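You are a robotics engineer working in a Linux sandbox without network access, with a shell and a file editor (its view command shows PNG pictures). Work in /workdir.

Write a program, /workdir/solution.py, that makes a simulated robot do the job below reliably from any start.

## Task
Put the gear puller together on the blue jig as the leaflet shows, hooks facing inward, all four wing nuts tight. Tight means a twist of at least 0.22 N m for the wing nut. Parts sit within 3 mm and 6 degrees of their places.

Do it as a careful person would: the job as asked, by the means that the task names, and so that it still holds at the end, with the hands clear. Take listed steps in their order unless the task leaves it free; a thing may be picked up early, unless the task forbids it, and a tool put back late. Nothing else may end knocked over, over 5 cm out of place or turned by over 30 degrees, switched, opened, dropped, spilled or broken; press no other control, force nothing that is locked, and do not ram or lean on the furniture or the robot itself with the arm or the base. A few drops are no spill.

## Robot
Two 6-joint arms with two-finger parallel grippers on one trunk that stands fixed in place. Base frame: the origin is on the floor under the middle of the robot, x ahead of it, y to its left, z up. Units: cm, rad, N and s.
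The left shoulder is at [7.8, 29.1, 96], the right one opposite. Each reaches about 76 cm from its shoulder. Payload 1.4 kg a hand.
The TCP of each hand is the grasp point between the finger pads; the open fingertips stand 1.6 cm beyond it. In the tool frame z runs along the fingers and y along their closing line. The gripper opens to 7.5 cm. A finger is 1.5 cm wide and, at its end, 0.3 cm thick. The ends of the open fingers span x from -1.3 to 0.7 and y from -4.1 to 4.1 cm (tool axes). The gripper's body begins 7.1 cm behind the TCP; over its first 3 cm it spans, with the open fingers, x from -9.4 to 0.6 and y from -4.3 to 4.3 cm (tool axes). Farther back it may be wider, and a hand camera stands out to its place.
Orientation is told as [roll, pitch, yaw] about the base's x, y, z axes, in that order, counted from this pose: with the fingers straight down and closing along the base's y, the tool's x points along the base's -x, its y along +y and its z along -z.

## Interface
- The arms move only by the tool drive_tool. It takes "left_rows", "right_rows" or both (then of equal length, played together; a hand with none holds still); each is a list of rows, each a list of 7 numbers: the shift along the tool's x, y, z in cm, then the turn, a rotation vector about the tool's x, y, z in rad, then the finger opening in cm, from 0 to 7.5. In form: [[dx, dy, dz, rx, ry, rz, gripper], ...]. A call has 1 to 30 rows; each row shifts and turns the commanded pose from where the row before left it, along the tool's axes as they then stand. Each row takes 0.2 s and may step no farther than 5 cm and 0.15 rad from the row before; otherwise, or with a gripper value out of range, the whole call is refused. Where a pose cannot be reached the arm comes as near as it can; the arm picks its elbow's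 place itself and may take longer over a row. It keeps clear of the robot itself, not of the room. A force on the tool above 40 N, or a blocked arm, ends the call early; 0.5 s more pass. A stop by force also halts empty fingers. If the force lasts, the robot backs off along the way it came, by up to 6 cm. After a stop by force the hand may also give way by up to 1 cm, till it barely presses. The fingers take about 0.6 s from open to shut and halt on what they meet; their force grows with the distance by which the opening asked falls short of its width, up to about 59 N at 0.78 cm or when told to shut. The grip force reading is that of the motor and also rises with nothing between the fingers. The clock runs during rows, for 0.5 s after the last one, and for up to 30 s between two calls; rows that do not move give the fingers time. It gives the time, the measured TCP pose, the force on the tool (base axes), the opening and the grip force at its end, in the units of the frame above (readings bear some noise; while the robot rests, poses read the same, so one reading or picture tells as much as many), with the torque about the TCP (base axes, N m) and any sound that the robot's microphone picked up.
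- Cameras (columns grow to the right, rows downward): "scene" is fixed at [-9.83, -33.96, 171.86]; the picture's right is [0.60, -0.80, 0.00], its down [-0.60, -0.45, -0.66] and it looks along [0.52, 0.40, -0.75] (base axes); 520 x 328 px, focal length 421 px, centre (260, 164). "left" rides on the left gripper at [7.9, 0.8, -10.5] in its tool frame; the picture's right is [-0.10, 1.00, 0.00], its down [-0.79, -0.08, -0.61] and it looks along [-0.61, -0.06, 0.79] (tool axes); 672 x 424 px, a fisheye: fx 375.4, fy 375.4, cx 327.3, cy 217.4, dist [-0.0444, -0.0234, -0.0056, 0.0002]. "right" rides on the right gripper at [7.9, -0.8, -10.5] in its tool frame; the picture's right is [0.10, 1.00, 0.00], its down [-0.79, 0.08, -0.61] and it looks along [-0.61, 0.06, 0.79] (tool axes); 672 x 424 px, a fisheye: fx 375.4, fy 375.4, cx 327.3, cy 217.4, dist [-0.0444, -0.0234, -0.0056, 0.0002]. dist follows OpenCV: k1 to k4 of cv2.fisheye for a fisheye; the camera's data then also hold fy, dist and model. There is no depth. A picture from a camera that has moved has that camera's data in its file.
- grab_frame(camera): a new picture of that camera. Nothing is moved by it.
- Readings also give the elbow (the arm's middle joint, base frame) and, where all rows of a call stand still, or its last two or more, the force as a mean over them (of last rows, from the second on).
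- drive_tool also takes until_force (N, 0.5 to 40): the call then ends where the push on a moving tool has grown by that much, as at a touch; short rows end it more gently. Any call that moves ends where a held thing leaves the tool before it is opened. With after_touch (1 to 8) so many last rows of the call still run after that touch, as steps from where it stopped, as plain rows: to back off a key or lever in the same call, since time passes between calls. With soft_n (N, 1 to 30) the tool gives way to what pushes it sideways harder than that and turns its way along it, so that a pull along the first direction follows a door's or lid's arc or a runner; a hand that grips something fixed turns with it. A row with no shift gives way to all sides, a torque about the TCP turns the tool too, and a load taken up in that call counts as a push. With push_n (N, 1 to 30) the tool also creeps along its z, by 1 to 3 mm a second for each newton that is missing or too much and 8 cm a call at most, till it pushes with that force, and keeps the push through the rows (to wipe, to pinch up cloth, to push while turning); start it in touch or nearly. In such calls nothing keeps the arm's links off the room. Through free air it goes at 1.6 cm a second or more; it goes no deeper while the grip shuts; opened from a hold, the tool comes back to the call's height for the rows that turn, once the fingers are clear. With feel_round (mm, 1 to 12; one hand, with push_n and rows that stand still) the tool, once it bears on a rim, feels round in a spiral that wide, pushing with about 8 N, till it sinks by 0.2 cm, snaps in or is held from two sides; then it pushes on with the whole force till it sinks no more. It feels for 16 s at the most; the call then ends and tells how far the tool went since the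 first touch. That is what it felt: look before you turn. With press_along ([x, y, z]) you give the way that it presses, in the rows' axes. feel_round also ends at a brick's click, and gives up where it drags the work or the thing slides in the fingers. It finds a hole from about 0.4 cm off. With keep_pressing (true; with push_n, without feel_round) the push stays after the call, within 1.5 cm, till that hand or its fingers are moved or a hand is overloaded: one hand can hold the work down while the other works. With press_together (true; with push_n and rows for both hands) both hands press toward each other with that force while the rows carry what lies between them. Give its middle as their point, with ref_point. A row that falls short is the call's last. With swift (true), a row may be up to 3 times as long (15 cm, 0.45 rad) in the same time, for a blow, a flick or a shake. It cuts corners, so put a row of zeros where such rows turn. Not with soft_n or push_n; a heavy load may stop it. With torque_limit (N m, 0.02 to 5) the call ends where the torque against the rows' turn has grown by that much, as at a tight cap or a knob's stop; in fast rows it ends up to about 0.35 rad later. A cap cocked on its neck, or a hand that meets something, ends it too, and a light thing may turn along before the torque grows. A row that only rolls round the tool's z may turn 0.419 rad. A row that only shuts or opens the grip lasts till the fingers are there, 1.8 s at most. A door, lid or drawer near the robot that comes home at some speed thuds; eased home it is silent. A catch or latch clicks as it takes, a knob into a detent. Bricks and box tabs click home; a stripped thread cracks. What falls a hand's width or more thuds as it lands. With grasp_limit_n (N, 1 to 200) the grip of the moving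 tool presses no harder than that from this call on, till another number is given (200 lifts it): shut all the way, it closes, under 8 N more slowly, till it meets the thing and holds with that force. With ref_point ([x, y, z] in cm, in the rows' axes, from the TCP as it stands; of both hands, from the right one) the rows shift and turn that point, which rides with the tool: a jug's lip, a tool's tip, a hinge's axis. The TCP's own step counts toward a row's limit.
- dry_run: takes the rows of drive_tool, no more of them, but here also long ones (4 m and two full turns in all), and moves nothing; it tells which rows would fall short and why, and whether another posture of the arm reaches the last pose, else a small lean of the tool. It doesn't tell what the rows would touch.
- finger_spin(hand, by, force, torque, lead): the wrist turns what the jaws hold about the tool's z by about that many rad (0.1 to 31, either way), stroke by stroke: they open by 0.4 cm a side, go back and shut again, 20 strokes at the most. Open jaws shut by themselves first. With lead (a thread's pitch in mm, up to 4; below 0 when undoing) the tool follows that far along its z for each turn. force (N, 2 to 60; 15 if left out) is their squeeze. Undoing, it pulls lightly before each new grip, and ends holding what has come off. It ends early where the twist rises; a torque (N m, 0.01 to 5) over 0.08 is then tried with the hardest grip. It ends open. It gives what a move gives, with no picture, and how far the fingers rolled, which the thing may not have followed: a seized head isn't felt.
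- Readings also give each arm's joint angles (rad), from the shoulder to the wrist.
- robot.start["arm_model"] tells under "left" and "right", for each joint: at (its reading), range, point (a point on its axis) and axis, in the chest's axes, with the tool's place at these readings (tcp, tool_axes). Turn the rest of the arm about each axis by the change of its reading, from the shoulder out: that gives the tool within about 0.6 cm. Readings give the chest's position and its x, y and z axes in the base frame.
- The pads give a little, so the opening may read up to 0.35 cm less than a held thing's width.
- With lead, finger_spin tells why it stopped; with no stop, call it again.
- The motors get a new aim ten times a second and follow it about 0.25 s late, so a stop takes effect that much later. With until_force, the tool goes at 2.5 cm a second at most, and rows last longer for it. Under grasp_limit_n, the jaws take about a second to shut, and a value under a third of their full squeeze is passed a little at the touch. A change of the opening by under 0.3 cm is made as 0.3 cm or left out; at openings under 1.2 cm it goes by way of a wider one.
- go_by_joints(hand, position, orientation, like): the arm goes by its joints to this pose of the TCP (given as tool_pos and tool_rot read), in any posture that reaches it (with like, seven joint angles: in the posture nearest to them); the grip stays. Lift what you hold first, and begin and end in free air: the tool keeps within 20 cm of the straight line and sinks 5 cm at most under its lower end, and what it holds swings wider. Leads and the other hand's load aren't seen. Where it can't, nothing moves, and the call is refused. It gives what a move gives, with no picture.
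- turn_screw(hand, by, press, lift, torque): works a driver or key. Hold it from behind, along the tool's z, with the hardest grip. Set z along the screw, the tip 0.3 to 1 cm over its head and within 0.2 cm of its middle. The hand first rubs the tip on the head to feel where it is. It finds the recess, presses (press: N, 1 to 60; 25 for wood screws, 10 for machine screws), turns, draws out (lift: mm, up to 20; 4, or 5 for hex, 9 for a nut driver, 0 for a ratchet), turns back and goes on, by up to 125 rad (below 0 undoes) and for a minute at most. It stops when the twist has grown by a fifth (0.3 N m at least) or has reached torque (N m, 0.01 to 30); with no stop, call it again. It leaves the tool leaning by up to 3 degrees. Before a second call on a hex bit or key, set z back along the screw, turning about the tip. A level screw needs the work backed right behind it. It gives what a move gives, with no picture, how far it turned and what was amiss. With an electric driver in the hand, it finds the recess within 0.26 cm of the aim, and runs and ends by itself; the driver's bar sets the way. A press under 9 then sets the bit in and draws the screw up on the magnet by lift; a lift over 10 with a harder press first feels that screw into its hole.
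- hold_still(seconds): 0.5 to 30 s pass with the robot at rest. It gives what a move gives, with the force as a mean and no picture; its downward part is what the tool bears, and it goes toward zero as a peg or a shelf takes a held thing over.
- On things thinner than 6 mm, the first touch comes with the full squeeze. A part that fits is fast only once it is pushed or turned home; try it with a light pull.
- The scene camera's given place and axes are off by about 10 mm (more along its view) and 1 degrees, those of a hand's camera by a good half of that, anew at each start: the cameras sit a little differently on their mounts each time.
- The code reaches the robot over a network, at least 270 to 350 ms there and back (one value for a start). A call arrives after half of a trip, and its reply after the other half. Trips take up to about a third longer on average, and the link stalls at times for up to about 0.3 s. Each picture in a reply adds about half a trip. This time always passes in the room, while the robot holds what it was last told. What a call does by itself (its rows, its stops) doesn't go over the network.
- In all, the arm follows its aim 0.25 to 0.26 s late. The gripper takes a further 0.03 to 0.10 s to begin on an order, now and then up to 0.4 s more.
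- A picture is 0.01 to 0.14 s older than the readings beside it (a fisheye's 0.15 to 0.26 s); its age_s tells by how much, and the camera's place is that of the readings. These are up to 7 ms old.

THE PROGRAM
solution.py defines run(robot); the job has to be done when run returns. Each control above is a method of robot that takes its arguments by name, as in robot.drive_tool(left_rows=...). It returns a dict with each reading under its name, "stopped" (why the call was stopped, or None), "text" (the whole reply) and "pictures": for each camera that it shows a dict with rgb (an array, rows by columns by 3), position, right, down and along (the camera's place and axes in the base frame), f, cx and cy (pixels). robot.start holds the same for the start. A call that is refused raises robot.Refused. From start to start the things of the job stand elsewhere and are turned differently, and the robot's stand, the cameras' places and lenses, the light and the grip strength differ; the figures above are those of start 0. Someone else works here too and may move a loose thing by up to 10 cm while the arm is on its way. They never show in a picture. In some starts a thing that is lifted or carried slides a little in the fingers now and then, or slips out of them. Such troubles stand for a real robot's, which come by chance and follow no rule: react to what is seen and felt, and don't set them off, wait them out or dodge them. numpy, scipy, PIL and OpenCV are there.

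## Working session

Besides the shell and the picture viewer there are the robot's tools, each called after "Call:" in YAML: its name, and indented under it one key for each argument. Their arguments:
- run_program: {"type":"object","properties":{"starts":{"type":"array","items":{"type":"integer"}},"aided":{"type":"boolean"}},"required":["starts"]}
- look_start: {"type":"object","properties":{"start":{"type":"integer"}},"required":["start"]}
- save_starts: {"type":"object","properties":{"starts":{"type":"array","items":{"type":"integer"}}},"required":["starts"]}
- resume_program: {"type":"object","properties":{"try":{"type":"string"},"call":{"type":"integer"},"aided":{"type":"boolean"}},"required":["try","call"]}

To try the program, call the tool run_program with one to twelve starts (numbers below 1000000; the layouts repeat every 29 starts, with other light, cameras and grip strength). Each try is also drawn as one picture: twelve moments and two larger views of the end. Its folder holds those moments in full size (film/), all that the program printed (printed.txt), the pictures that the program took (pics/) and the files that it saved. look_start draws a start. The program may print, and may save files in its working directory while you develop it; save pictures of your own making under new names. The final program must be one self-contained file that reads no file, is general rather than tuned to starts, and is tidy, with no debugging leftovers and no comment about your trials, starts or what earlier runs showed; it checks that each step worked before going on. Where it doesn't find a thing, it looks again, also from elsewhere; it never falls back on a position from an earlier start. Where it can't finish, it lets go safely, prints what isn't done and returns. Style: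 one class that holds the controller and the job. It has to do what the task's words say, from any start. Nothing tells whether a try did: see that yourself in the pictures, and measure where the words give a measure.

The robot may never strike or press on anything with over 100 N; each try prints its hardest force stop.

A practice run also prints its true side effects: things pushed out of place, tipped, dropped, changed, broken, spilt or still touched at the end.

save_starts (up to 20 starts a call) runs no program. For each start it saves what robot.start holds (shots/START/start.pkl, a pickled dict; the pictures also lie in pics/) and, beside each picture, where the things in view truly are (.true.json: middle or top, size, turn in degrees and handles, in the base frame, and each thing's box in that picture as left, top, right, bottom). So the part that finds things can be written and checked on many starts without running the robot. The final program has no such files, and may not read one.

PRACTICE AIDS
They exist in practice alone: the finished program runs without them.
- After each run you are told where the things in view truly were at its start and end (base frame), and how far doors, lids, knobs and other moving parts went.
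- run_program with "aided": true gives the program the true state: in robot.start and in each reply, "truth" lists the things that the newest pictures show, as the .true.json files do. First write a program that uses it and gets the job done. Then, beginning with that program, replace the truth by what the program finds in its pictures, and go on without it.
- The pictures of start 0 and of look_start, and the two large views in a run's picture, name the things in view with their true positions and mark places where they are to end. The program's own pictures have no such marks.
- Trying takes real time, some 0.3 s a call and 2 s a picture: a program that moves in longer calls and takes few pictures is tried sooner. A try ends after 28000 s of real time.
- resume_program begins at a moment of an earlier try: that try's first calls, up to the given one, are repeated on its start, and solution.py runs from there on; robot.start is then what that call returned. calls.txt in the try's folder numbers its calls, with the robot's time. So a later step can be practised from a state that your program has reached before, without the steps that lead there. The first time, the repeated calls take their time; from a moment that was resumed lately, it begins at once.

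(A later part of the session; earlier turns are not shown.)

View /workdir/runs/010_start12/film.png

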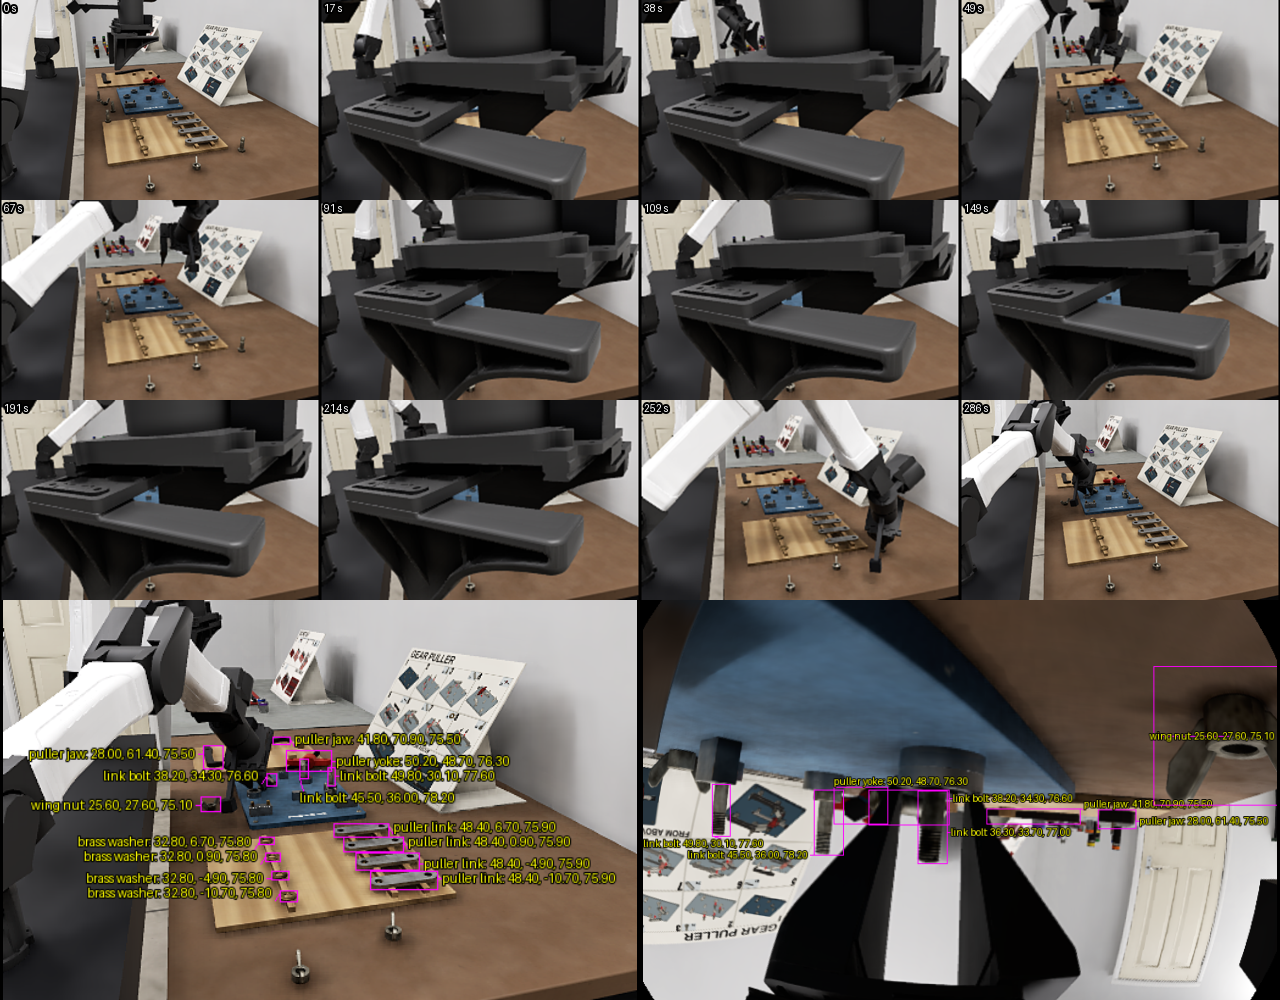

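```bash
cd /workdir; wc src/*.py dev/*.py; cat src/a_geom.py
```

```text
  309  1807 14594 src/a_geom.py
  142  1046  7964 src/b_shapes.py
   96   677  5076 src/c_arm.py
  215  1375 11690 src/d_ctl.py
   88   621  5322 src/e_cal.py
   58   423  3334 src/f_plan.py
   53   355  3063 src/g_job.py
   30   135  2279 dev/aid.py
   44   160  2848 dev/ba.py
   13    58   953 dev/ba2.py
   48   164  2775 dev/base.py
   42   136  2973 dev/cal.py
   50   181  2748 dev/e1.py
   58   204  3043 dev/e2.py
   62   198  3823 dev/e3.py
   14    77   956 dev/fake.py
   38   124  2393 dev/fitshape.py
   37    88  1856 dev/geo.py
   32   116  1708 dev/hooks.py
   59   173  3078 dev/jigfit.py
   30    67  1371 dev/kin.py
   24    81  1380 dev/lib.py
   15    55   788 dev/mont.py
   74   257  4072 dev/offcal.py
    5    16   296 dev/show.py
   13    55   750 dev/truths.py
 1649  8649 91133 total
"""Assembles the gear puller on its jig.  Lengths are in cm, angles in rad."""
from itertools import product
from types import SimpleNamespace

import cv2
import numpy as np
from scipy import ndimage
from scipy.spatial import cKDTree
from scipy.spatial.transform import Rotation

X, Y, Z = np.eye(3)


class Item(SimpleNamespace):
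    """A plain record."""
    __eq__, __ne__, __hash__ = object.__eq__, object.__ne__, object.__hash__


# ---------------------------------------------------------------- frames

def turn(vector):
    """Rotation matrix of a rotation vector."""
    return cv2.Rodrigues(np.asarray(vector, float))[0]


def rotvec(matrix):
    return Rotation.from_matrix(matrix).as_rotvec()


def frame(place=(0, 0, 0), axes=np.eye(3)):
    pose = np.eye(4)
    pose[:3, :3], pose[:3, 3] = axes, place
    return pose


def level(x, y, z, yaw=0.0):
    return frame((x, y, z), turn(Z * yaw))


def inverse(pose):
    return frame(-pose[:3, :3].T @ pose[:3, 3], pose[:3, :3].T)


def carry(pose, points):
    return np.asarray(points, float) @ pose[:3, :3].T + pose[:3, 3]


def nudge(step):
    return frame(step[:3], turn(step[3:]))


def gap(start, end):
    """Shift and turn that lead from one pose to another, in the first one's axes."""
    relative = inverse(start) @ end
    return np.r_[relative[:3, 3], rotvec(relative[:3, :3])]


def heading(pose):
    return np.arctan2(pose[1, 0], pose[0, 0])


def wrap(angle, period=2 * np.pi):
    return (angle + period / 2) % period - period / 2


def unit(vectors):
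    return vectors / (np.linalg.norm(vectors, axis=-1, keepdims=True) + 1e-12)


# ---------------------------------------------------------------- solids

def ring(radius, x=0.0, y=0.0, corners=28, start=0.0):
    angles = start + np.arange(corners) * 2 * np.pi / corners
    return np.c_[x + radius * np.cos(angles), y + radius * np.sin(angles)]


def hexagon(across_flats, x=0.0, y=0.0):
    """A hexagon with two of its flats facing along x."""
    return ring(across_flats / np.sqrt(3), x, y, 6, np.pi / 6)


def rounded(length, width, radius=0.0, x=0.0, y=0.0):
    """A rectangle with round corners."""
    points = []
    for k, (sx, sy) in enumerate([(1, 1), (-1, 1), (-1, -1), (1, -1)]):
        for a in (k + np.linspace(0, 1, 7 if radius else 1)) * np.pi / 2:
            point = (x + sx * (length / 2 - radius) + radius * np.cos(a),
                     y + sy * (width / 2 - radius) + radius * np.sin(a))
            if not points or np.hypot(*np.subtract(point, points[-1])) > 1e-6:
                points.append(point)
    return np.array(points[:-1] if np.allclose(points[0], points[-1]) else points)


def prism(outline, low, high, holes=(), pose=np.eye(4), step=0.2, foot=True, top=True, taper=1.0):
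    """An extruded outline: points along its edges, each with the two faces that meet there."""
    edges = []
    for loop, outward, scale in [(outline, 1, taper)] + [(hole, -1, 1.0) for hole in holes]:
        under = np.c_[loop, np.full(len(loop), low)]
        over = np.c_[np.multiply(loop, scale), np.full(len(loop), high)]
        along, rising = np.roll(under, -1, 0) - under, over - under
        walls = unit(np.cross(along, rising)) * np.sign(np.cross(under, along)[:, 2].sum()) * outward
        for corner, side, up, wall, before in zip(under, along, rising, walls, np.roll(walls, 1, 0)):
            edges.append((corner + up, side * scale, wall, Z, top))
            edges.append((corner, side, wall, -Z, foot))
            edges.append((corner, up, wall, before, wall @ before < 0.75))
    rows = []
    for start, side, one, other, sharp in edges:
        length = np.linalg.norm(side)
        count = max(1, round(length / step))
        for t in (np.arange(count) + 0.5) / count:
            rows.append(np.r_[carry(pose, start + t * side), pose[:3, :3] @ side / length,
                              pose[:3, :3] @ one, pose[:3, :3] @ other, sharp, length / count])
    outline = np.multiply(outline, min(taper, 1))
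    corner, far = outline.min(0), outline.max(0)
    inside = np.zeros(np.ceil((far - corner)[::-1] * 25).astype(int) + 1, np.uint8)
    cv2.fillPoly(inside, [np.round((np.asarray(loop) - corner) * 25).astype(np.int32) for loop in [outline, *holes]], 1)
    inside = cv2.erode(inside, np.ones((3, 3), np.uint8), borderValue=0)
    cells = (np.argwhere(inside[::7, ::7])[:, ::-1] * 7 / 25 + corner)[:400 if inside.size < 60000 else 0]
    faces = carry(pose, np.c_[np.tile(cells, (2, 1)), np.repeat([low, high], len(cells))])
    return Item(edges=np.array(rows), faces=faces, into=inverse(pose), inside=inside.astype(bool),
                low=np.r_[corner, low + 0.03], high=np.r_[far, high - 0.03])


def thin(points, spacing):
    return points[np.unique(np.floor(points / spacing + 0.37), axis=0, return_index=True)[1]]


def solid(*prisms):
    edges = np.vstack([part.edges for part in prisms])
    return Item(prisms=prisms, points=edges[:, :3], along=edges[:, 3:6], one=edges[:, 6:9], other=edges[:, 9:12],
                sharp=edges[:, 12] > 0, length=edges[:, 13], radius=np.linalg.norm(edges[:, :3], axis=1).max(),
                cloud=thin(np.vstack([edges[:, :3], *[part.faces for part in prisms]]), 0.15))


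def hidden(points, eye, things):
    """Which points lie behind or inside one of the things, given as (solid, pose)."""
    covered = np.zeros(len(points), bool)
    for shape, pose in things:
        for part in shape.prisms:
            into = part.into @ inverse(pose)
            start = carry(into, points)
            way = carry(into, eye) - start
            way[np.abs(way) < 1e-9] = 1e-9
            a, b = (part.low - start) / way, (part.high - start) / way
            enter, leave = np.maximum(np.minimum(a, b).max(1), 0), np.minimum(np.maximum(a, b).min(1), 1)
            k = np.flatnonzero((enter < leave) & ~covered)
            if len(k):
                t = enter[k, None] + (leave - enter)[k, None] * np.linspace(0.02, 0.98, 8)
                cell = np.round((start[k, None, :2] + t[..., None] * way[k, None, :2] - part.low[:2]) * 25).astype(int)
                covered[k] = part.inside[cell[..., 1], cell[..., 0]].any(1)
    return covered


# ---------------------------------------------------------------- pictures

def project(lens, points):
    """Pixels of points given in the camera's axes."""
    x, y, z = np.moveaxis(points, -1, 0)
    r = np.hypot(x, y) + 1e-9
    if lens.dist is None:
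        scale = lens.f / np.maximum(z, 1e-3)
    else:
        angle = np.minimum(np.arctan2(r, z), 1.35)
        scale = lens.f * angle * np.polyval(np.r_[lens.dist[::-1], 1], angle ** 2) / r
    return np.stack([lens.cx + scale * x, lens.cy + scale * y], -1)


def rays(lens, pixels):
    """Unit directions, in the camera's axes, of pixels."""
    flat = (np.asarray(pixels, float) - (lens.cx, lens.cy)) / lens.f
    if lens.dist is None:
        return unit(np.concatenate([flat, np.ones_like(flat[..., :1])], -1))
    r = np.linalg.norm(flat, axis=-1, keepdims=True) + 1e-9
    angles = np.linspace(0, 1.35, 400)
    angle = np.interp(r, angles * np.polyval(np.r_[lens.dist[::-1], 1], angles ** 2), angles)
    return np.concatenate([flat / r * np.sin(angle), np.cos(angle)], -1)


def pixels_of(view, points):
    return project(view.lens, carry(inverse(view.pose), points))


def ground(view, pixels, height):
    """Where the rays of pixels meet a level plane."""
    way = rays(view.lens, pixels) @ view.pose[:3, :3].T
    return view.pose[:3, 3] + way * ((height - view.pose[2, 3]) / np.minimum(way[..., 2:], -1e-3))


def sample(image, pixels, mode=cv2.INTER_LINEAR):
    """Values of an image at any array of pixels; zero outside it."""
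    flat = pixels.reshape(-1, 2).astype(np.float32)
    padded = np.zeros((-(-max(len(flat), 1) // 1024) * 1024, 2), np.float32)
    padded[:len(flat)] = flat
    values = cv2.remap(image, padded.reshape(-1, 1024, 2), None, mode)
    return values.reshape(-1, *image.shape[2:])[:len(flat)].reshape(pixels.shape[:-1] + image.shape[2:])


def make_view(picture, pose):
    """A picture with its lens, its pose and the layers that edges are sought in."""
    lens = Item(f=picture['f'], cx=picture['cx'], cy=picture['cy'],
                dist=np.array(picture['dist']) if 'dist' in picture else None)
    rgb = cv2.GaussianBlur(picture['rgb'].astype(np.float32), (0, 0), 0.7)
    red, green, blue = np.moveaxis(rgb, -1, 0)
    grey = rgb.mean(2)
    layers = np.dstack([grey, cv2.GaussianBlur(red - blue, (0, 0), 0.6), cv2.GaussianBlur(green - (red + blue) / 2, (0, 0), 0.6)])
    usable = np.zeros(grey.shape, np.uint8)
    usable[4:-4, 4:-4] = 1
    if lens.dist is not None:
        rows, columns = np.indices(grey.shape)
        usable[np.hypot(columns - lens.cx, rows - lens.cy) > 0.93 * lens.f] = 0
    return Item(lens=lens, pose=pose, rgb=rgb, layers=layers, usable=usable)


def outline(view, things, others=()):
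    """The visible edge points of things: places, directions and lengths in the base frame."""
    eye = view.pose[:3, 3]
    points, along, length, owner = [], [], [], []
    for number, (shape, pose) in enumerate(things):
        sight = carry(inverse(pose), eye) - shape.points
        one, other = np.sum(sight * shape.one, 1) > 0, np.sum(sight * shape.other, 1) > 0
        k = np.flatnonzero((one != other) | (one & shape.sharp))
        points.append(carry(pose, shape.points[k]))
        along.append(shape.along[k] @ pose[:3, :3].T)
        length.append(shape.length[k])
        owner.append(np.c_[np.full(len(k), number), k])
    points, along, length, owner = map(np.concatenate, (points, along, length, owner))
    k = np.flatnonzero(sample(view.usable, pixels_of(view, points), cv2.INTER_NEAREST))
    k = k[~hidden(points[k], eye, [*things, *others])]
    return Item(points=points[k], along=along[k], length=length[k], owner=owner[k])


def across(view, points, along):
    """Pixels of edge points, the normals there, and how many pixels a cm of edge covers."""
    at = pixels_of(view, points)
    tangent = (pixels_of(view, points + 0.01 * along) - at) * 100
    scale = np.linalg.norm(tangent, axis=-1)
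    return at, np.stack([tangent[..., 1], -tangent[..., 0]], -1) / (scale[..., None] + 1e-9), scale


def contrast(view, at, normals, offsets):
    """Edge strength, from 0 to 1, at offsets along the normals."""
    places = at[..., None, :] + normals[..., None, :] * offsets[:, None]
    ahead, behind = (sample(view.layers, places + side * normals[..., None, :]) for side in (0.8, -0.8))
    change = np.linalg.norm(ahead - behind, axis=-1)
    return change / (change + 5 + 0.05 * (ahead[..., 0] + behind[..., 0])), change


def settle(view, things, pivot, spread, others=(), reaches=(6, 4, 3, 2.5, 2.5)):
    """Moves things together about a pivot frame till their edges lie on those of the picture.

    spread tells how far the start may be off along and about the pivot's axes.  Returns the
    motion (base frame), the share of the edges that the picture confirms, and their length in pixels.
    """
    motion, spread = np.eye(4), np.maximum(spread, 1e-6)
    back = inverse(pivot)
    for number, reach in enumerate(reaches):
        if number % 2 == 0:
            seen = outline(view, [(shape, motion @ pose) for shape, pose in things], others)
            rest, rest_along = carry(inverse(motion), seen.points), seen.along @ motion[:3, :3]
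        if len(rest) < 8:
            return Item(motion=motion, match=0.0, amount=0.0)
        points = carry(motion, rest)
        at, normals, scale = across(view, points, rest_along @ motion[:3, :3].T)
        offsets = np.arange(-reach - 0.5, reach + 0.6, 0.5)
        strength, change = contrast(view, at, normals, offsets)
        peaks = (change[:, 1:-1] >= change[:, :-2]) & (change[:, 1:-1] > change[:, 2:])
        merit = peaks * strength[:, 1:-1] * np.exp(-0.5 * (offsets[1:-1] / reach) ** 2)
        k, best = np.arange(len(at)), merit.argmax(1) + 1
        before, top, after = change[k, best - 1], change[k, best], change[k, best + 1]
        found = offsets[best] + 0.25 * np.clip((before - after) / np.minimum(before - 2 * top + after, -1e-6), -1, 1)
        span = seen.length * scale
        trust = (merit.max(1) > 0) * strength[k, best] ** 2
        moved = motion @ pivot
        local = carry(inverse(moved), points)
        slope = np.stack([np.sum((pixels_of(view, carry(moved @ nudge(step), local)) - at) * normals, 1) * 1e3
                          for step in np.eye(6) * 1e-3], 1) * spread
        prior, step = gap(pivot, moved) / spread, np.zeros(6)
        for width in (reach, 0.5 * reach, 0.3 * reach):
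            weight = trust * np.minimum(span, 6) / 4 / (1 + ((found - slope @ step) / width) ** 2) ** 2
            step = np.linalg.solve((slope.T * weight) @ slope + np.eye(6), (slope.T * weight) @ found - prior)
        motion = moved @ nudge(step * spread) @ back
    miss = found - slope @ step
    confirmed = (merit.max(1) > 0) * np.clip(strength[k, best] * 2.5 - 0.4, 0, 1) * np.exp(-0.5 * (miss / 1.0) ** 2)
    doubt = np.linalg.inv((slope.T * weight) @ slope + np.eye(6)) * np.outer(spread, spread)
    return Item(motion=motion, match=float(confirmed @ span / span.sum()), amount=float(span.sum()), doubt=doubt,
                seen=seen, miss=miss, weight=weight, at=at, normals=normals, found=found, confirmed=confirmed, span=span)


def slide(view, things, reach, others=(), count=1):
    """The shifts of the things across the line of sight, up to reach pixels, that suit the picture best."""
    seen = outline(view, things, others)
    if len(seen.points) < 8:
        return []
    keep = np.unique(np.linspace(0, len(seen.points) - 1, 220).astype(int))
    points = seen.points[keep]
    at, normals, scale = across(view, points, seen.along[keep])
    span = np.minimum(seen.length[keep] * scale, 6)
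    middle = points.mean(0)
    sight = middle - view.pose[:3, 3]
    sideways = unit(np.cross(sight, view.pose[:3, 1]))
    ways = np.array([sideways, unit(np.cross(sight, sideways))]) * np.linalg.norm(sight) / view.lens.f
    flow = np.stack([pixels_of(view, points + way) - at for way in ways])
    steps = np.arange(-reach, reach + 0.1, 1.5)
    grid = np.stack(np.meshgrid(steps, steps, indexing='ij'), -1)
    strength = contrast(view, at + np.einsum('abk,knc->abnc', grid, flow), normals, np.zeros(1))[0][..., 0]
    score = strength @ span / span.sum()
    tops = np.argwhere(score == ndimage.maximum_filter(score, 5))
    tops = tops[np.argsort(-score[tuple(tops.T)])[:count]]
    return [(score[a, b], frame(grid[a, b] @ ways)) for a, b in tops]
```

```bash
cd /workdir; cat src/b_shapes.py src/c_arm.py
```

```text
# ---------------------------------------------------------------- the things of the job

TABLE, BOARD, PLATE = 74.0, 74.9, 75.0
POCKETS = [(4.0, 6.0), (7.8, 0.12), (-4.0, 6.0), (-7.8, 0.12)]
ALONG_Y = frame(axes=turn(-X * np.pi / 2))
UPRIGHT = frame(axes=turn(X * np.pi / 2))
FLIP = frame(axes=turn(Y * np.pi))


def bulk(part):
    """A prism that only hides things."""
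    part.edges = part.edges[:0]
    return part


def jig_shape():
    """The jig, from the middle of its plate's top: y runs from the hooks' end to the yoke's."""
    parts = [prism(rounded(21.17, 28.95, 0.8), -0.9, 0, step=0.6)]
    for x, y in POCKETS:
        parts += [prism(ring(1.405, x, y), 0, 1.17, [hexagon(1.74, x, y)], step=0.25), bulk(prism(ring(1.2, x, y), 0, 0.55))]
    for side in (1, -1):
        parts.append(prism(rounded(3.98, 1.6, 0, 8 * side, -10), 0, 1.76, step=0.3))
        for k in (1, -1):
            parts.append(prism(ring(0.29, 8 * side + 1.4 * k, -10, 10), 1.76, 2.53))
            parts.append(prism(ring(0.41, 9.39 * side, 13.3 * k, 12), 0, 0.1, foot=False))
    return solid(*parts, *[prism(rounded(1.99, 1.19, 0, 0, y), 0, 1.65, step=0.3) for y in (10, -4)])


def board_shape(strips, height):
    return solid(prism(rounded(31, 24), -0.9, 0, step=0.6),
                 *[prism(rounded(length, width, 0, x, y), 0, height, step=0.3) for length, width, x, y in strips])


def bolt_shape():
    return solid(prism(hexagon(1.69), 0, 0.6, step=0.15), prism(ring(0.5, corners=20), 0.6, 2.62, step=0.15),
                 prism(ring(0.5, corners=20), 2.62, 3.97, foot=False, step=0.15))


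def nut_shape():
    wing = np.array([(0.95, 0.05), (2.12, 1.3), (2.15, 1.88), (1.9, 2.16), (1.52, 2.09), (0.77, 1.04)])
    return solid(prism(ring(0.94), 0, 1.0, [ring(0.53, corners=20)], step=0.15),
                 *[prism(wing * (side, 1), -0.175, 0.175, pose=UPRIGHT, step=0.15) for side in (1, -1)])


def jaw_shape():
    """A jaw from the middle of its hole: the shank runs along -y and the hook points along -x."""
    edge = [(-2.5, -12.9), (-2.56, -12.55), (-1.05, -12.45), (-0.71, -11.9), (-0.7, -3.15), (-1.3, 0.05), (-0.32, 3.47),
            (-0.08, 3.8), (0.22, 3.9), (0.63, 3.83), (0.97, 3.48), (1.29, 0.05), (1.06, -3.1), (1.05, -12.4), (0.63, -13.29),
            (-0.25, -13.59)]
    return solid(prism(np.array(edge), -0.58, 0.58, [ring(0.545)], step=0.25))


def yoke_shape():
    """The yoke from between its holes: the spindle's tip points along -y."""
    angles = np.linspace(-1.42, 1.42, 12)
    ear = np.vstack([(1.5, -1.58), np.c_[4 + 1.195 * np.cos(angles), 1.195 * np.sin(angles)], (1.5, 1.58)])
    return solid(*[prism(ear * (side, 1), -0.55, 0.55, [ring(0.535, 4 * side)]) for side in (1, -1)],
                 prism(ring(1.695), -1.82, 1.82, pose=ALONG_Y, taper=0.875),
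                 prism(ring(0.655, corners=16), -11.95, 5.25, pose=ALONG_Y, step=0.3),
                 prism(ring(0.0655, corners=16), -12.85, -11.95, pose=ALONG_Y, taper=10),
                 prism(hexagon(1.61), 5.25, 6.95, pose=ALONG_Y))


def spins(count):
    return [level(0, 0, 0, 2 * np.pi * k / count) for k in range(count)]


def pinches(centres, yaws, width):
    """Places to grip: a frame whose y is the closing line, and the width there."""
    return [Item(pose=level(*centre, np.radians(yaw)), width=width, cost=cost) for *centre, cost in centres for yaw in yaws]


# Of each kind of part: its shape, the turns that leave it alike, its mass in kg, its centre of mass, where it is
# gripped, and how far it is lowered from the first touch to its seat.
KINDS = {
    'bolt': Item(shape=bolt_shape(), alike=spins(6), mass=0.033, middle=(0, 0, 1.6), depths=(0.6, 1.0),
                 pinches=pinches([(0, 0, 2.5, 0), (0, 0, 3.2, 0.5)], range(0, 360, 15), 1.0)),
    'link': Item(shape=solid(prism(rounded(9.4, 2.4, 1.2), 0, 0.5, [ring(0.53, 3.5), ring(0.53, -3.5)])),
                 alike=spins(2), mass=0.08, middle=(0, 0, 0.25), depths=(1.1, 1.35),
                 pinches=pinches([(0, 0, 0.25, 0), (0.7, 0, 0.25, 0.6), (-0.7, 0, 0.25, 0.6)], (0, 180), 2.4)),
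    'washer': Item(shape=solid(prism(ring(1.1), 0, 0.22, [ring(0.56)], step=0.15)),
                   alike=spins(24), mass=0.005, middle=(0, 0, 0.1), depths=(1.1, 1.35, 1.5),
                   pinches=pinches([(0, 0, 0.11, 0)], range(0, 360, 15), 2.2)),
    'nut': Item(shape=nut_shape(), alike=spins(2), mass=0.03, middle=(0, 0, 0.75), depths=(1.1, 1.3),
                pinches=pinches([(0, 0, 0.65, 0)], (0, 180), 1.88) + pinches([(0, 0, 0.65, 0.5)], (20, 160, 200, 340), 1.88)
                + pinches([(0, 0, 0.65, 1.5)], (40, 140, 220, 320), 1.88) + pinches([(0, 0, 1.6, 2.5)], (90, 270), 4.28)),
    'jaw': Item(shape=jaw_shape(), alike=spins(1), mass=0.28, middle=(0, -4.8, 0), depths=(1.1, 1.3),
                pinches=pinches([(0.17, y, 0, 0.4 * abs(y + 4.6)) for y in (-4.6, -3.7, -5.6, -6.6, -7.6)], (90, 270), 1.75)),
    'yoke': Item(shape=yoke_shape(), alike=[np.eye(4), FLIP], mass=0.5, middle=(0, -1.2, 0), depths=(0.6, 1.0, 1.3),
                 pinches=pinches([(0, -3.0, 0, 0), (0, -4.0, 0, 1), (0, 3.0, 0, 3)], (90, 270), 1.31)),
}


def seats():
    """The leaflet's steps in order: what goes where on the jig, and how far above that it first touches."""
    steps = [('bolt', level(x, y, 0.56), 0.61) for x, y in POCKETS]
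    middles = [(np.add(inner, outer) / 2, np.arctan2(*np.subtract(outer, inner)[::-1])) for inner, outer in (POCKETS[:2], POCKETS[2:])]
    steps += [('link', level(*middle, 1.19, yaw), 3.35) for middle, yaw in middles]
    steps += [('yoke', level(0, POCKETS[0][1], 2.3), 2.8)]
    steps += [('jaw', level(*POCKETS[1], 2.31), 2.8), ('jaw', level(*POCKETS[3], 2.31) @ FLIP, 2.8)]
    steps += [('link', level(*middle, 2.9, yaw), 1.65) for middle, yaw in middles]
    steps += [('washer', level(x, y, 3.4), 1.15) for x, y in POCKETS]
    steps += [('nut', level(x, y, 3.62), 0.92) for x, y in POCKETS]
    return [Item(kind=kind, pose=pose, drop=drop, part=None) for kind, pose, drop in steps]


# ---------------------------------------------------------------- the hand

TIP, FRONT = 1.55, 0.58
FINGER = np.array([(-6.4, -10.5, 2.55), (-4.5, -9.7, 2.15), (-3.0, -5.0, 1.65), (-1.0, -2.45, 0.98), (TIP, -0.48, 0.33)])  # z, back, thickness
LENS = np.array([7.9, 0, -10.5])


def hand_gap(points, width, opening):
    """How far points, in the tool's axes, lie from the hand while its fingers move between two openings."""
    x, y, z = points[:, 0], np.abs(points[:, 1]), points[:, 2]
    back, thick = np.interp(z, FINGER[:, 0], FINGER[:, 1]), np.interp(z, FINGER[:, 0], FINGER[:, 2])
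    slant = np.where((z < -3) & (z > -4.5), 0.3, 0.7)
    fingers = np.max([x - FRONT, (back - x) * slant, width / 2 - y, (y - opening / 2 - thick) * 0.95, z - TIP, -7 - z], 0)
    body = np.max([x - 1.0, -10.6 - x, y - max(5.2, opening / 2 + 2.6), z + 6.3, -11 - z], 0)
    return np.min([fingers, body, np.linalg.norm(points - LENS, axis=1) - 2.3], 0)


def finger_corners(opening, side):
    """The four corners of each cross-section of a finger."""
    return np.array([[(x, side * (opening / 2 + y), z) for x in (FRONT, back) for y in (0, thick)] for z, back, thick in FINGER])


def hand_balls(opening):
    """Points on the hand and wrist, each with the radius of what surrounds it."""
    fingers = np.vstack([finger_corners(opening, side).reshape(-1, 3) for side in (1, -1)])
    body = list(product((1.0, -4.8, -10.6), (-5.2, 0, 5.2), (-6.3, -10.5)))
    return np.vstack([np.c_[fingers, np.zeros(len(fingers))], np.c_[body, np.zeros(len(body))],
                      (*LENS, 2.3), (4, 0, -12, 1.5), *[(-4.4, 0, z, 4.5) for z in (-13, -17, -21)]])


FINGER_SHAPE = solid(
    prism(np.vstack([FINGER[:, [2, 0]] + (0.04, 0.03), (-0.04, TIP + 0.03), (-0.04, -6.4)]), -0.5, FRONT + 0.04,
          pose=frame(axes=np.array([Y, Z, X]).T)),
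    prism(np.vstack([FINGER[:, [1, 0]], (FRONT, TIP), (FRONT, -6.4)]), -0.35, 0.06, pose=UPRIGHT))


# ---------------------------------------------------------------- the arms

DOWN = np.diag([-1.0, 1.0, -1.0])
JOINTS = [0, 1, 3, 4, 5, 6]
HOME = np.array([0, 0, 1, 1, 1, 0]) * np.pi / 2
STRAIGHT = 0.24                                         # the elbow's reading with the arm stretched
FRICTION = np.array([4, 24, 18, 21, 15, 17]) * 1e-3     # by how much a joint trails its aim
PLAY = np.array([2.7, 1, 0, 1, 2, 0]) * 1e-3            # by how much a link trails its motor
SCATTER = np.array([1.5, 4, 4, 2.5, 2.5, 4]) * 1e-3       # how uncertain a joint's small step is
STIFFNESS = np.array([80, 80, 80, 10, 10, 10.0])        # N m per rad
DOUBT = np.r_[[0.04] * 6, [0.5] * 3, [0.01] * 3, [0.2] * 3, [0.01] * 3]   # joint zeros, camera mount, arm's foot


def picture_pose(picture):
    u, _, v = np.linalg.svd(np.array([picture['right'], picture['down'], picture['along']]).T)
    return frame(picture['position'], u @ v)


def tool_frame(place, angles):
    return frame(place, Rotation.from_euler('xyz', angles).as_matrix() @ DOWN)


def adjoint(pose):
    """Carries a small shift and turn from a frame's own axes into those that it is given in."""
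    axes = pose[:3, :3]
    return np.block([[axes, np.cross(pose[:3, 3], axes.T).T], [np.zeros((3, 3)), axes]])


def make_arm(name, start):
    """An arm's links as they stand with the upper arm up and the fingers down."""
    model = start['arm_model'][name]
    chest = np.round(start['chest position'], 1)
    pose, points, axes = np.eye(4), [], []
    for joint, home in zip(JOINTS, HOME):
        point, axis = np.array(model['point'][joint]) + chest, unit(np.array(model['axis'][joint]))
        points.append(carry(pose, point))
        axes.append(pose[:3, :3] @ axis)
        pose = pose @ frame(point) @ frame(axes=turn(axis * (home - model['at'][joint]))) @ frame(-point)
    points, tcp = np.array(points), carry(pose, np.array(model['tcp']) + chest)
    wrist = np.array([points[3, 0], points[0, 1], points[4, 2]])
    steps = np.diff([points[0], points[1], points[2], points[3], wrist, tcp], axis=0) * (1, 0, 1)
    tool = tool_frame(start[name + '_tool_pos'], start[name + '_tool_rot'])
    return Item(name=name, foot=points[0], steps=steps, signs=np.round(np.sum(axes * np.array([Z, Y, Y, Y, X, Z]), 1)),
                limits=np.array(model['range'])[JOINTS], mount=inverse(tool) @ picture_pose(start['pictures'][name]),
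                error=np.zeros(18), aim=None, grip=7.5, sag=np.zeros(6), friction=FRICTION.copy(), held=None)


def forward(arm, joints, true=True):
    """The tool's pose at joint readings, truly or as the robot reckons it; with the joints' places and axes."""
    pose = frame(arm.foot) @ nudge(arm.error[12:] * true)
    angles = (joints + arm.error[:6] * true - HOME) * arm.signs
    points, axes = [], []
    for axis, angle, sign, step in zip((Z, Y, Y, Y, X, Z), angles, arm.signs, [*arm.steps[:4], np.zeros(3), arm.steps[4]]):
        points.append(pose[:3, 3])
        axes.append(pose[:3, :3] @ axis * sign)
        spin = turn(axis * angle)
        pose = pose @ frame(spin @ step, spin)
    return pose @ frame(axes=DOWN), np.array(points), np.array(axes)


def tool_at(arm, joints):
    return forward(arm, joints)[0]


def jacobian(arm, joints, point=None):
    """How a point on the tool moves and the tool turns with each joint, in the base's axes."""
    pose, points, axes = forward(arm, joints)
    return np.vstack([np.cross(axes, (pose[:3, 3] if point is None else point) - points).T, axes.T])


def solve(arm, pose, margin=0.07):
    """The joint readings that put the tool truly at a pose, or None where it is out of reach."""
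    local = inverse(frame(arm.foot) @ nudge(arm.error[12:])) @ pose @ frame(axes=DOWN)
    wrist = carry(local, -arm.steps[4])
    yaw = np.arctan2(wrist[1], wrist[0])
    hand = turn(-Z * yaw) @ local[:3, :3]
    pitch, lean, roll = np.arctan2(hand[0, 2], hand[2, 2]), -np.arcsin(np.clip(hand[1, 2], -1, 1)), np.arctan2(hand[1, 0], hand[1, 1])
    reach = np.array([np.hypot(*wrist[:2]), 0, wrist[2]]) - turn(Y * pitch) @ arm.steps[3] - arm.steps[0]
    upper, lower, far = np.linalg.norm([arm.steps[1], arm.steps[2], reach], axis=1)
    bend = (far ** 2 - upper ** 2 - lower ** 2) / (2 * upper * lower)
    if abs(bend) >= 1:
        return None
    bend = np.arccos(bend)
    slopes = [np.arctan2(v[0], v[2]) for v in (arm.steps[1], arm.steps[2], reach)]
    shoulder = slopes[2] - np.arctan2(lower * np.sin(bend), upper + lower * np.cos(bend)) - slopes[0]
    elbow = bend - slopes[1] + slopes[0]
    joints = np.array([yaw, shoulder, elbow, pitch - shoulder - elbow, lean, roll]) * arm.signs + HOME - arm.error[:6]
    inside = np.all(joints > arm.limits[:, 0] + margin) and np.all(joints < arm.limits[:, 1] - margin)
    return joints if inside and bend > 0.14 + margin else None


def hand_pose(place, yaw, tilt=0.0, lean=0.0):
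    """A tool pose: tilt swings the fingers forward about their closing line, lean swings them to the left."""
    return frame(place, turn(Z * yaw) @ turn(X * lean) @ turn(-Y * tilt) @ DOWN)
```

```bash
cd /workdir; cat src/d_ctl.py
```

```text
class Failed(Exception):
    """A step of the job can't be done."""


class Assembler:
    """The controller and the job."""

    def __init__(self, robot):
        self.robot, self.now = robot, robot.start
        self.arms = [make_arm(name, robot.start) for name in ('left', 'right')]
        self.jig = Item(kind='jig', shape=jig_shape(), pose=None)
        self.seats = seats()
        self.fixtures, self.parts, self.sightings = [self.jig], [], []
        self.boxes = [(level(50, 0, TABLE - 10), np.array([200, 200, 10])), (level(0, 0, 82), np.array([18, 47, 7]))]

    # ------------------------------------------------------------ moving

    def joints(self, arm):
        """The joint readings, made finer with the reading of the tool's place."""
        coarse = np.array(self.now[arm.name + '_joint angles'])[JOINTS]
        slope = jacobian(arm, coarse)[:3]
        off = self.now[arm.name + '_tool_pos'] - forward(arm, coarse, False)[0][:3, 3]
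        return coarse + slope.T @ np.linalg.solve(slope @ slope.T + 1200 * np.eye(3), off)

    def stance(self, arm):
        """The joint readings less the play in the gears."""
        joints = self.joints(arm)
        return joints - PLAY * np.clip((arm.aim - joints) / (0.6 * FRICTION), -1, 1)

    def tool(self, arm):
        return tool_at(arm, self.stance(arm))

    def opening(self, arm):
        return self.now[arm.name + '_opening']

    def anchor(self, arm):
        """Makes the commanded pose known by commanding the present one."""
        joints = np.array(self.now[arm.name + '_joint angles'])[JOINTS]
        pose = forward(arm, joints, False)[0]
        angles = Rotation.from_matrix(pose[:3, :3] @ DOWN).as_euler('xyz')
        try:
            self.now = self.robot.go_by_joints(hand=arm.name, position=pose[:3, 3].tolist(), orientation=angles.tolist(),
                                               like=np.insert(joints, 2, 0).tolist())
        except self.robot.Refused:
            pass
        arm.aim = joints

    def rows(self, arm, aims, grips, pace):
        """Rows that lead through joint aims, split where a step is too long, and the aim after each."""
        rows, passed = [], []
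        aim, pose = arm.aim, forward(arm, arm.aim, False)[0]
        for goal, grip in zip(aims, grips):
            count = 1
            while True:
                stops = [aim + (goal - aim) * k / count for k in range(1, count + 1)]
                poses = [pose] + [forward(arm, stop, False)[0] for stop in stops]
                steps = np.array([gap(a, b) for a, b in zip(poses, poses[1:])])
                size = max(np.linalg.norm(steps[:, :3], axis=1).max() / pace, np.linalg.norm(steps[:, 3:], axis=1).max() / 0.147)
                if size <= 1:
                    break
                count = max(count + 1, int(count * size))
            rows += [[*step.tolist(), float(grip)] for step in steps]
            passed += stops
            aim, pose = goal, poses[-1]
        return rows, passed

    def drive(self, arm, aims, grips=None, pace=4.9, **options):
        """Plays joint aims, a row or more for each.  Returns False where the robot stopped short."""
        aims = np.clip(aims, arm.limits[:, 0] + 0.01, arm.limits[:, 1] - 0.01)
        rows, passed = self.rows(arm, aims, np.broadcast_to(arm.grip if grips is None else grips, len(aims)), pace)
        for first in range(0, len(rows), 30):
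            self.now = self.robot.drive_tool(**{arm.name + '_rows': rows[first:first + 30]}, **options)
            arm.aim, arm.grip = passed[first:first + 30][-1], rows[first:first + 30][-1][6]
            if self.now['stopped'] or any('out of reach' in key for key in self.now):
                self.anchor(arm)
                return False
        return True

    def slack(self, arm, joints):
        """The aim that leaves the joints where they are, in the middle of their friction."""
        if arm.held is None:
            return joints + arm.sag
        middle = carry(tool_at(arm, joints) @ arm.held.grip, KINDS[arm.held.kind].middle)
        return joints + arm.sag + jacobian(arm, joints, middle)[2] * 0.0981 * KINDS[arm.held.kind].mass / STIFFNESS

    def go(self, arm, stops, rest=1, learn=True, **options):
        """Pulls the joints through stances against their friction, and learns how far they trail."""
        stops, start = np.array(stops), self.joints(arm)
        ways = np.clip(np.diff(stops, axis=0, prepend=[self.stance(arm)]) / 0.0015, -1, 1)
        aims = [self.slack(arm, stop) + (arm.friction + PLAY) * way for stop, way in zip(stops, ways)]
        done = self.drive(arm, aims + aims[-1:] * rest, **options)
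        if done and learn:
            joints = self.joints(arm)
            moved = (np.abs(ways[-1]) > 0.99) & ((joints - start) * ways[-1] > 0.002)
            miss = np.clip(arm.aim - self.slack(arm, joints) - arm.friction * ways[-1], -0.02, 0.02) * moved
            arm.sag += 0.35 * miss
            arm.friction += 0.15 * miss * ways[-1]
        return done

    def line(self, arm, goal, pace=1.5, **options):
        """Moves the tool straight to a pose."""
        start = self.tool(arm)
        way = gap(start, goal)
        count = int(max(np.linalg.norm(way[:3]) / pace, np.linalg.norm(way[3:]) / 0.1)) + 1
        stops = [solve(arm, start @ nudge(way * (k + 1) / count), 0.02) for k in range(count)]
        if stops[-1] is None:
            raise Failed('a pose is out of reach')
        return self.go(arm, [stop for stop in stops if stop is not None], **options)

    def reach(self, arm, goal, point=(0, 0, 1), within=(0.1, 0.1, 0.15, 0.03, 0.03, 0.03), tries=5):
        """Closes in on a tool pose with the fewest, finest joints.  point is what has to be exact."""
        for attempt in range(tries + 1):
            stance = self.stance(arm)
            tool = tool_at(arm, stance)
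            miss = np.r_[carry(goal, point) - carry(tool, point), rotvec(goal[:3, :3] @ tool[:3, :3].T)] / within
            if np.abs(miss).max() < 1 or attempt == tries:
                return np.abs(miss).max()
            slope = jacobian(arm, stance, carry(tool, point)) / np.array(within)[:, None]
            noise = np.sum((slope * SCATTER) ** 2, 0)
            options = []
            for used in np.array(list(product((0, 1), repeat=6)))[1:]:
                step = np.linalg.solve((slope * used).T @ (slope * used) + 30 * np.eye(6), (slope * used).T @ miss)
                options.append((np.sum((slope @ step - miss) ** 2) + noise @ used, step))
            self.go(arm, [stance + min(options, key=lambda option: option[0])[1]])

    def set_grip(self, arm, opening, **options):
        self.drive(arm, [self.slack(arm, self.joints(arm))] * 3, opening, **options)

    # ------------------------------------------------------------ keeping clear

    def surroundings(self, without=()):
        """The points of all things that stand about."""
        held = [arm.held for arm in self.arms]
        return np.vstack([carry(thing.pose, thing.shape.cloud) for thing in self.fixtures + self.parts
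                          if thing not in without and thing not in held])

    def box_gap(self, balls):
        gaps = []
        for pose, half in self.boxes:
            over = np.abs(carry(inverse(pose), balls[:, :3])) - half
            gaps.append((np.linalg.norm(np.maximum(over, 0), axis=1) + np.minimum(over.max(1), 0) - balls[:, 3]).min())
        return np.array(gaps)

    def clearance(self, tool, cloud, width, opening):
        """How far the hand is from the big surfaces, and from the points of the small things."""
        balls = hand_balls(opening)
        balls[:, :3] = carry(tool, balls[:, :3])
        near = cloud[(cloud[:, 2] > np.min(balls[:, 2] - balls[:, 3]) - 3) & (np.abs(cloud[:, :2] - tool[:2, 3]).max(1) < 17)]
        return self.box_gap(balls).min(), hand_gap(carry(inverse(tool), near), width, opening).min(initial=3)

    def headroom(self, arm, joints, cloud, tree, opening):
        """How far the hand and its load are from everything else."""
        tool = tool_at(arm, joints)
        room = min(self.clearance(tool, cloud, min(opening, arm.grip), max(opening, self.opening(arm))))
        if arm.held is not None:
            load = carry(tool @ arm.held.grip, thin(arm.held.shape.cloud, 1.0))
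            room = min(room, tree.query(load, distance_upper_bound=3)[0].min(), self.box_gap(np.c_[load, 0 * load[:, 0]]).min())
        return room

    def travel(self, arm, goal, opening=None, rest=1):
        """Goes to joints by the simplest way that keeps clear of everything."""
        opening = arm.grip if opening is None else opening
        start, cloud = self.stance(arm), self.surroundings()
        tree, up = cKDTree(cloud), np.array([0, -0.12, 0, 0, 0, 0])
        ends = [min(self.headroom(arm, joints, cloud, tree, opening) - 0.1, 2.5) for joints in (start, goal)]
        tucked = [np.array([joints[0], 0.25, 1.6, 1.15, 1.57, joints[5]]) for joints in (start, goal)]
        best = None
        for via in ([], [start + up], [goal + up], [start + up, goal + up], [start + up, tucked[0], goal + up],
                    [start + up, tucked[1], goal + up], [start + up, *tucked, goal + up], [*tucked]):
            stops, path = [start, *via, goal], []
            for a, b in zip(stops, stops[1:]):
                count = int(np.abs(b - a) @ (50, 50, 30, 20, 20, 12) / 3) + 1
                path += [a + (b - a) * (k + 1) / count for k in range(count)]
            run = np.cumsum(np.linalg.norm(np.diff([tool_at(arm, q)[:3, 3] for q in [start, *path]], axis=0), axis=1))
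            wanted = np.minimum(np.minimum(ends[0] + 0.25 * run, ends[1] + 0.25 * (run[-1] - run)), 2.5)
            lack = max(need - self.headroom(arm, q, cloud, tree, opening) for q, need in zip(path, wanted))
            if best is None or lack < best[0] - 0.2:
                best = lack, stops[1:]
            if lack <= 0:
                break
        stops = []
        for before, stop in zip([start, *best[1]], best[1]):
            stops += [before + (stop - before) * 0.03, stop - (stop - before) * 0.08, stop]
        return self.go(arm, stops, rest, grips=opening)

    def park(self, arm):
        self.travel(arm, np.array([-0.9, 0.15, 1.6, 1.25, 1.57, 0]))

    # ------------------------------------------------------------ seeing

    def camera(self, arm, joints):
        return tool_at(arm, joints) @ arm.mount @ nudge(arm.error[6:12])

    def look(self, arm):
        picture = self.robot.grab_frame(camera=arm.name)['pictures'][arm.name]
        return self.view_of(arm, picture, self.stance(arm), self.opening(arm))

    def view_of(self, arm, picture, joints, opening):
        """A hand camera's picture, with the hand and its load masked out."""
        view = make_view(picture, self.camera(arm, joints))
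        view.arm, view.joints, view.opening, view.tool = arm, joints, opening, tool_at(arm, joints)
        view.fingers = [(FINGER_SHAPE, view.tool @ frame(Y * side * opening / 2, np.diag([1, side, 1]))) for side in (1, -1)]
        view.whole = view.usable.copy()
        blocks = [np.array(list(product((0.6, -4), (-5.6, 5.6), (-6.5, -9))))]
        for side in (1, -1):
            corners = finger_corners(opening, side)
            blocks += [corners[k:k + 2].reshape(-1, 3) for k in range(len(corners) - 1)]
        for block in blocks:
            block = np.vstack([block, (block[:, None] + block).reshape(-1, 3) / 2])
            hull = cv2.convexHull(np.round(pixels_of(view, carry(view.tool, block))).astype(np.int32))
            cv2.fillPoly(view.usable, [hull], 0)
            cv2.polylines(view.usable, [hull], True, 0, 7)
        return view
```

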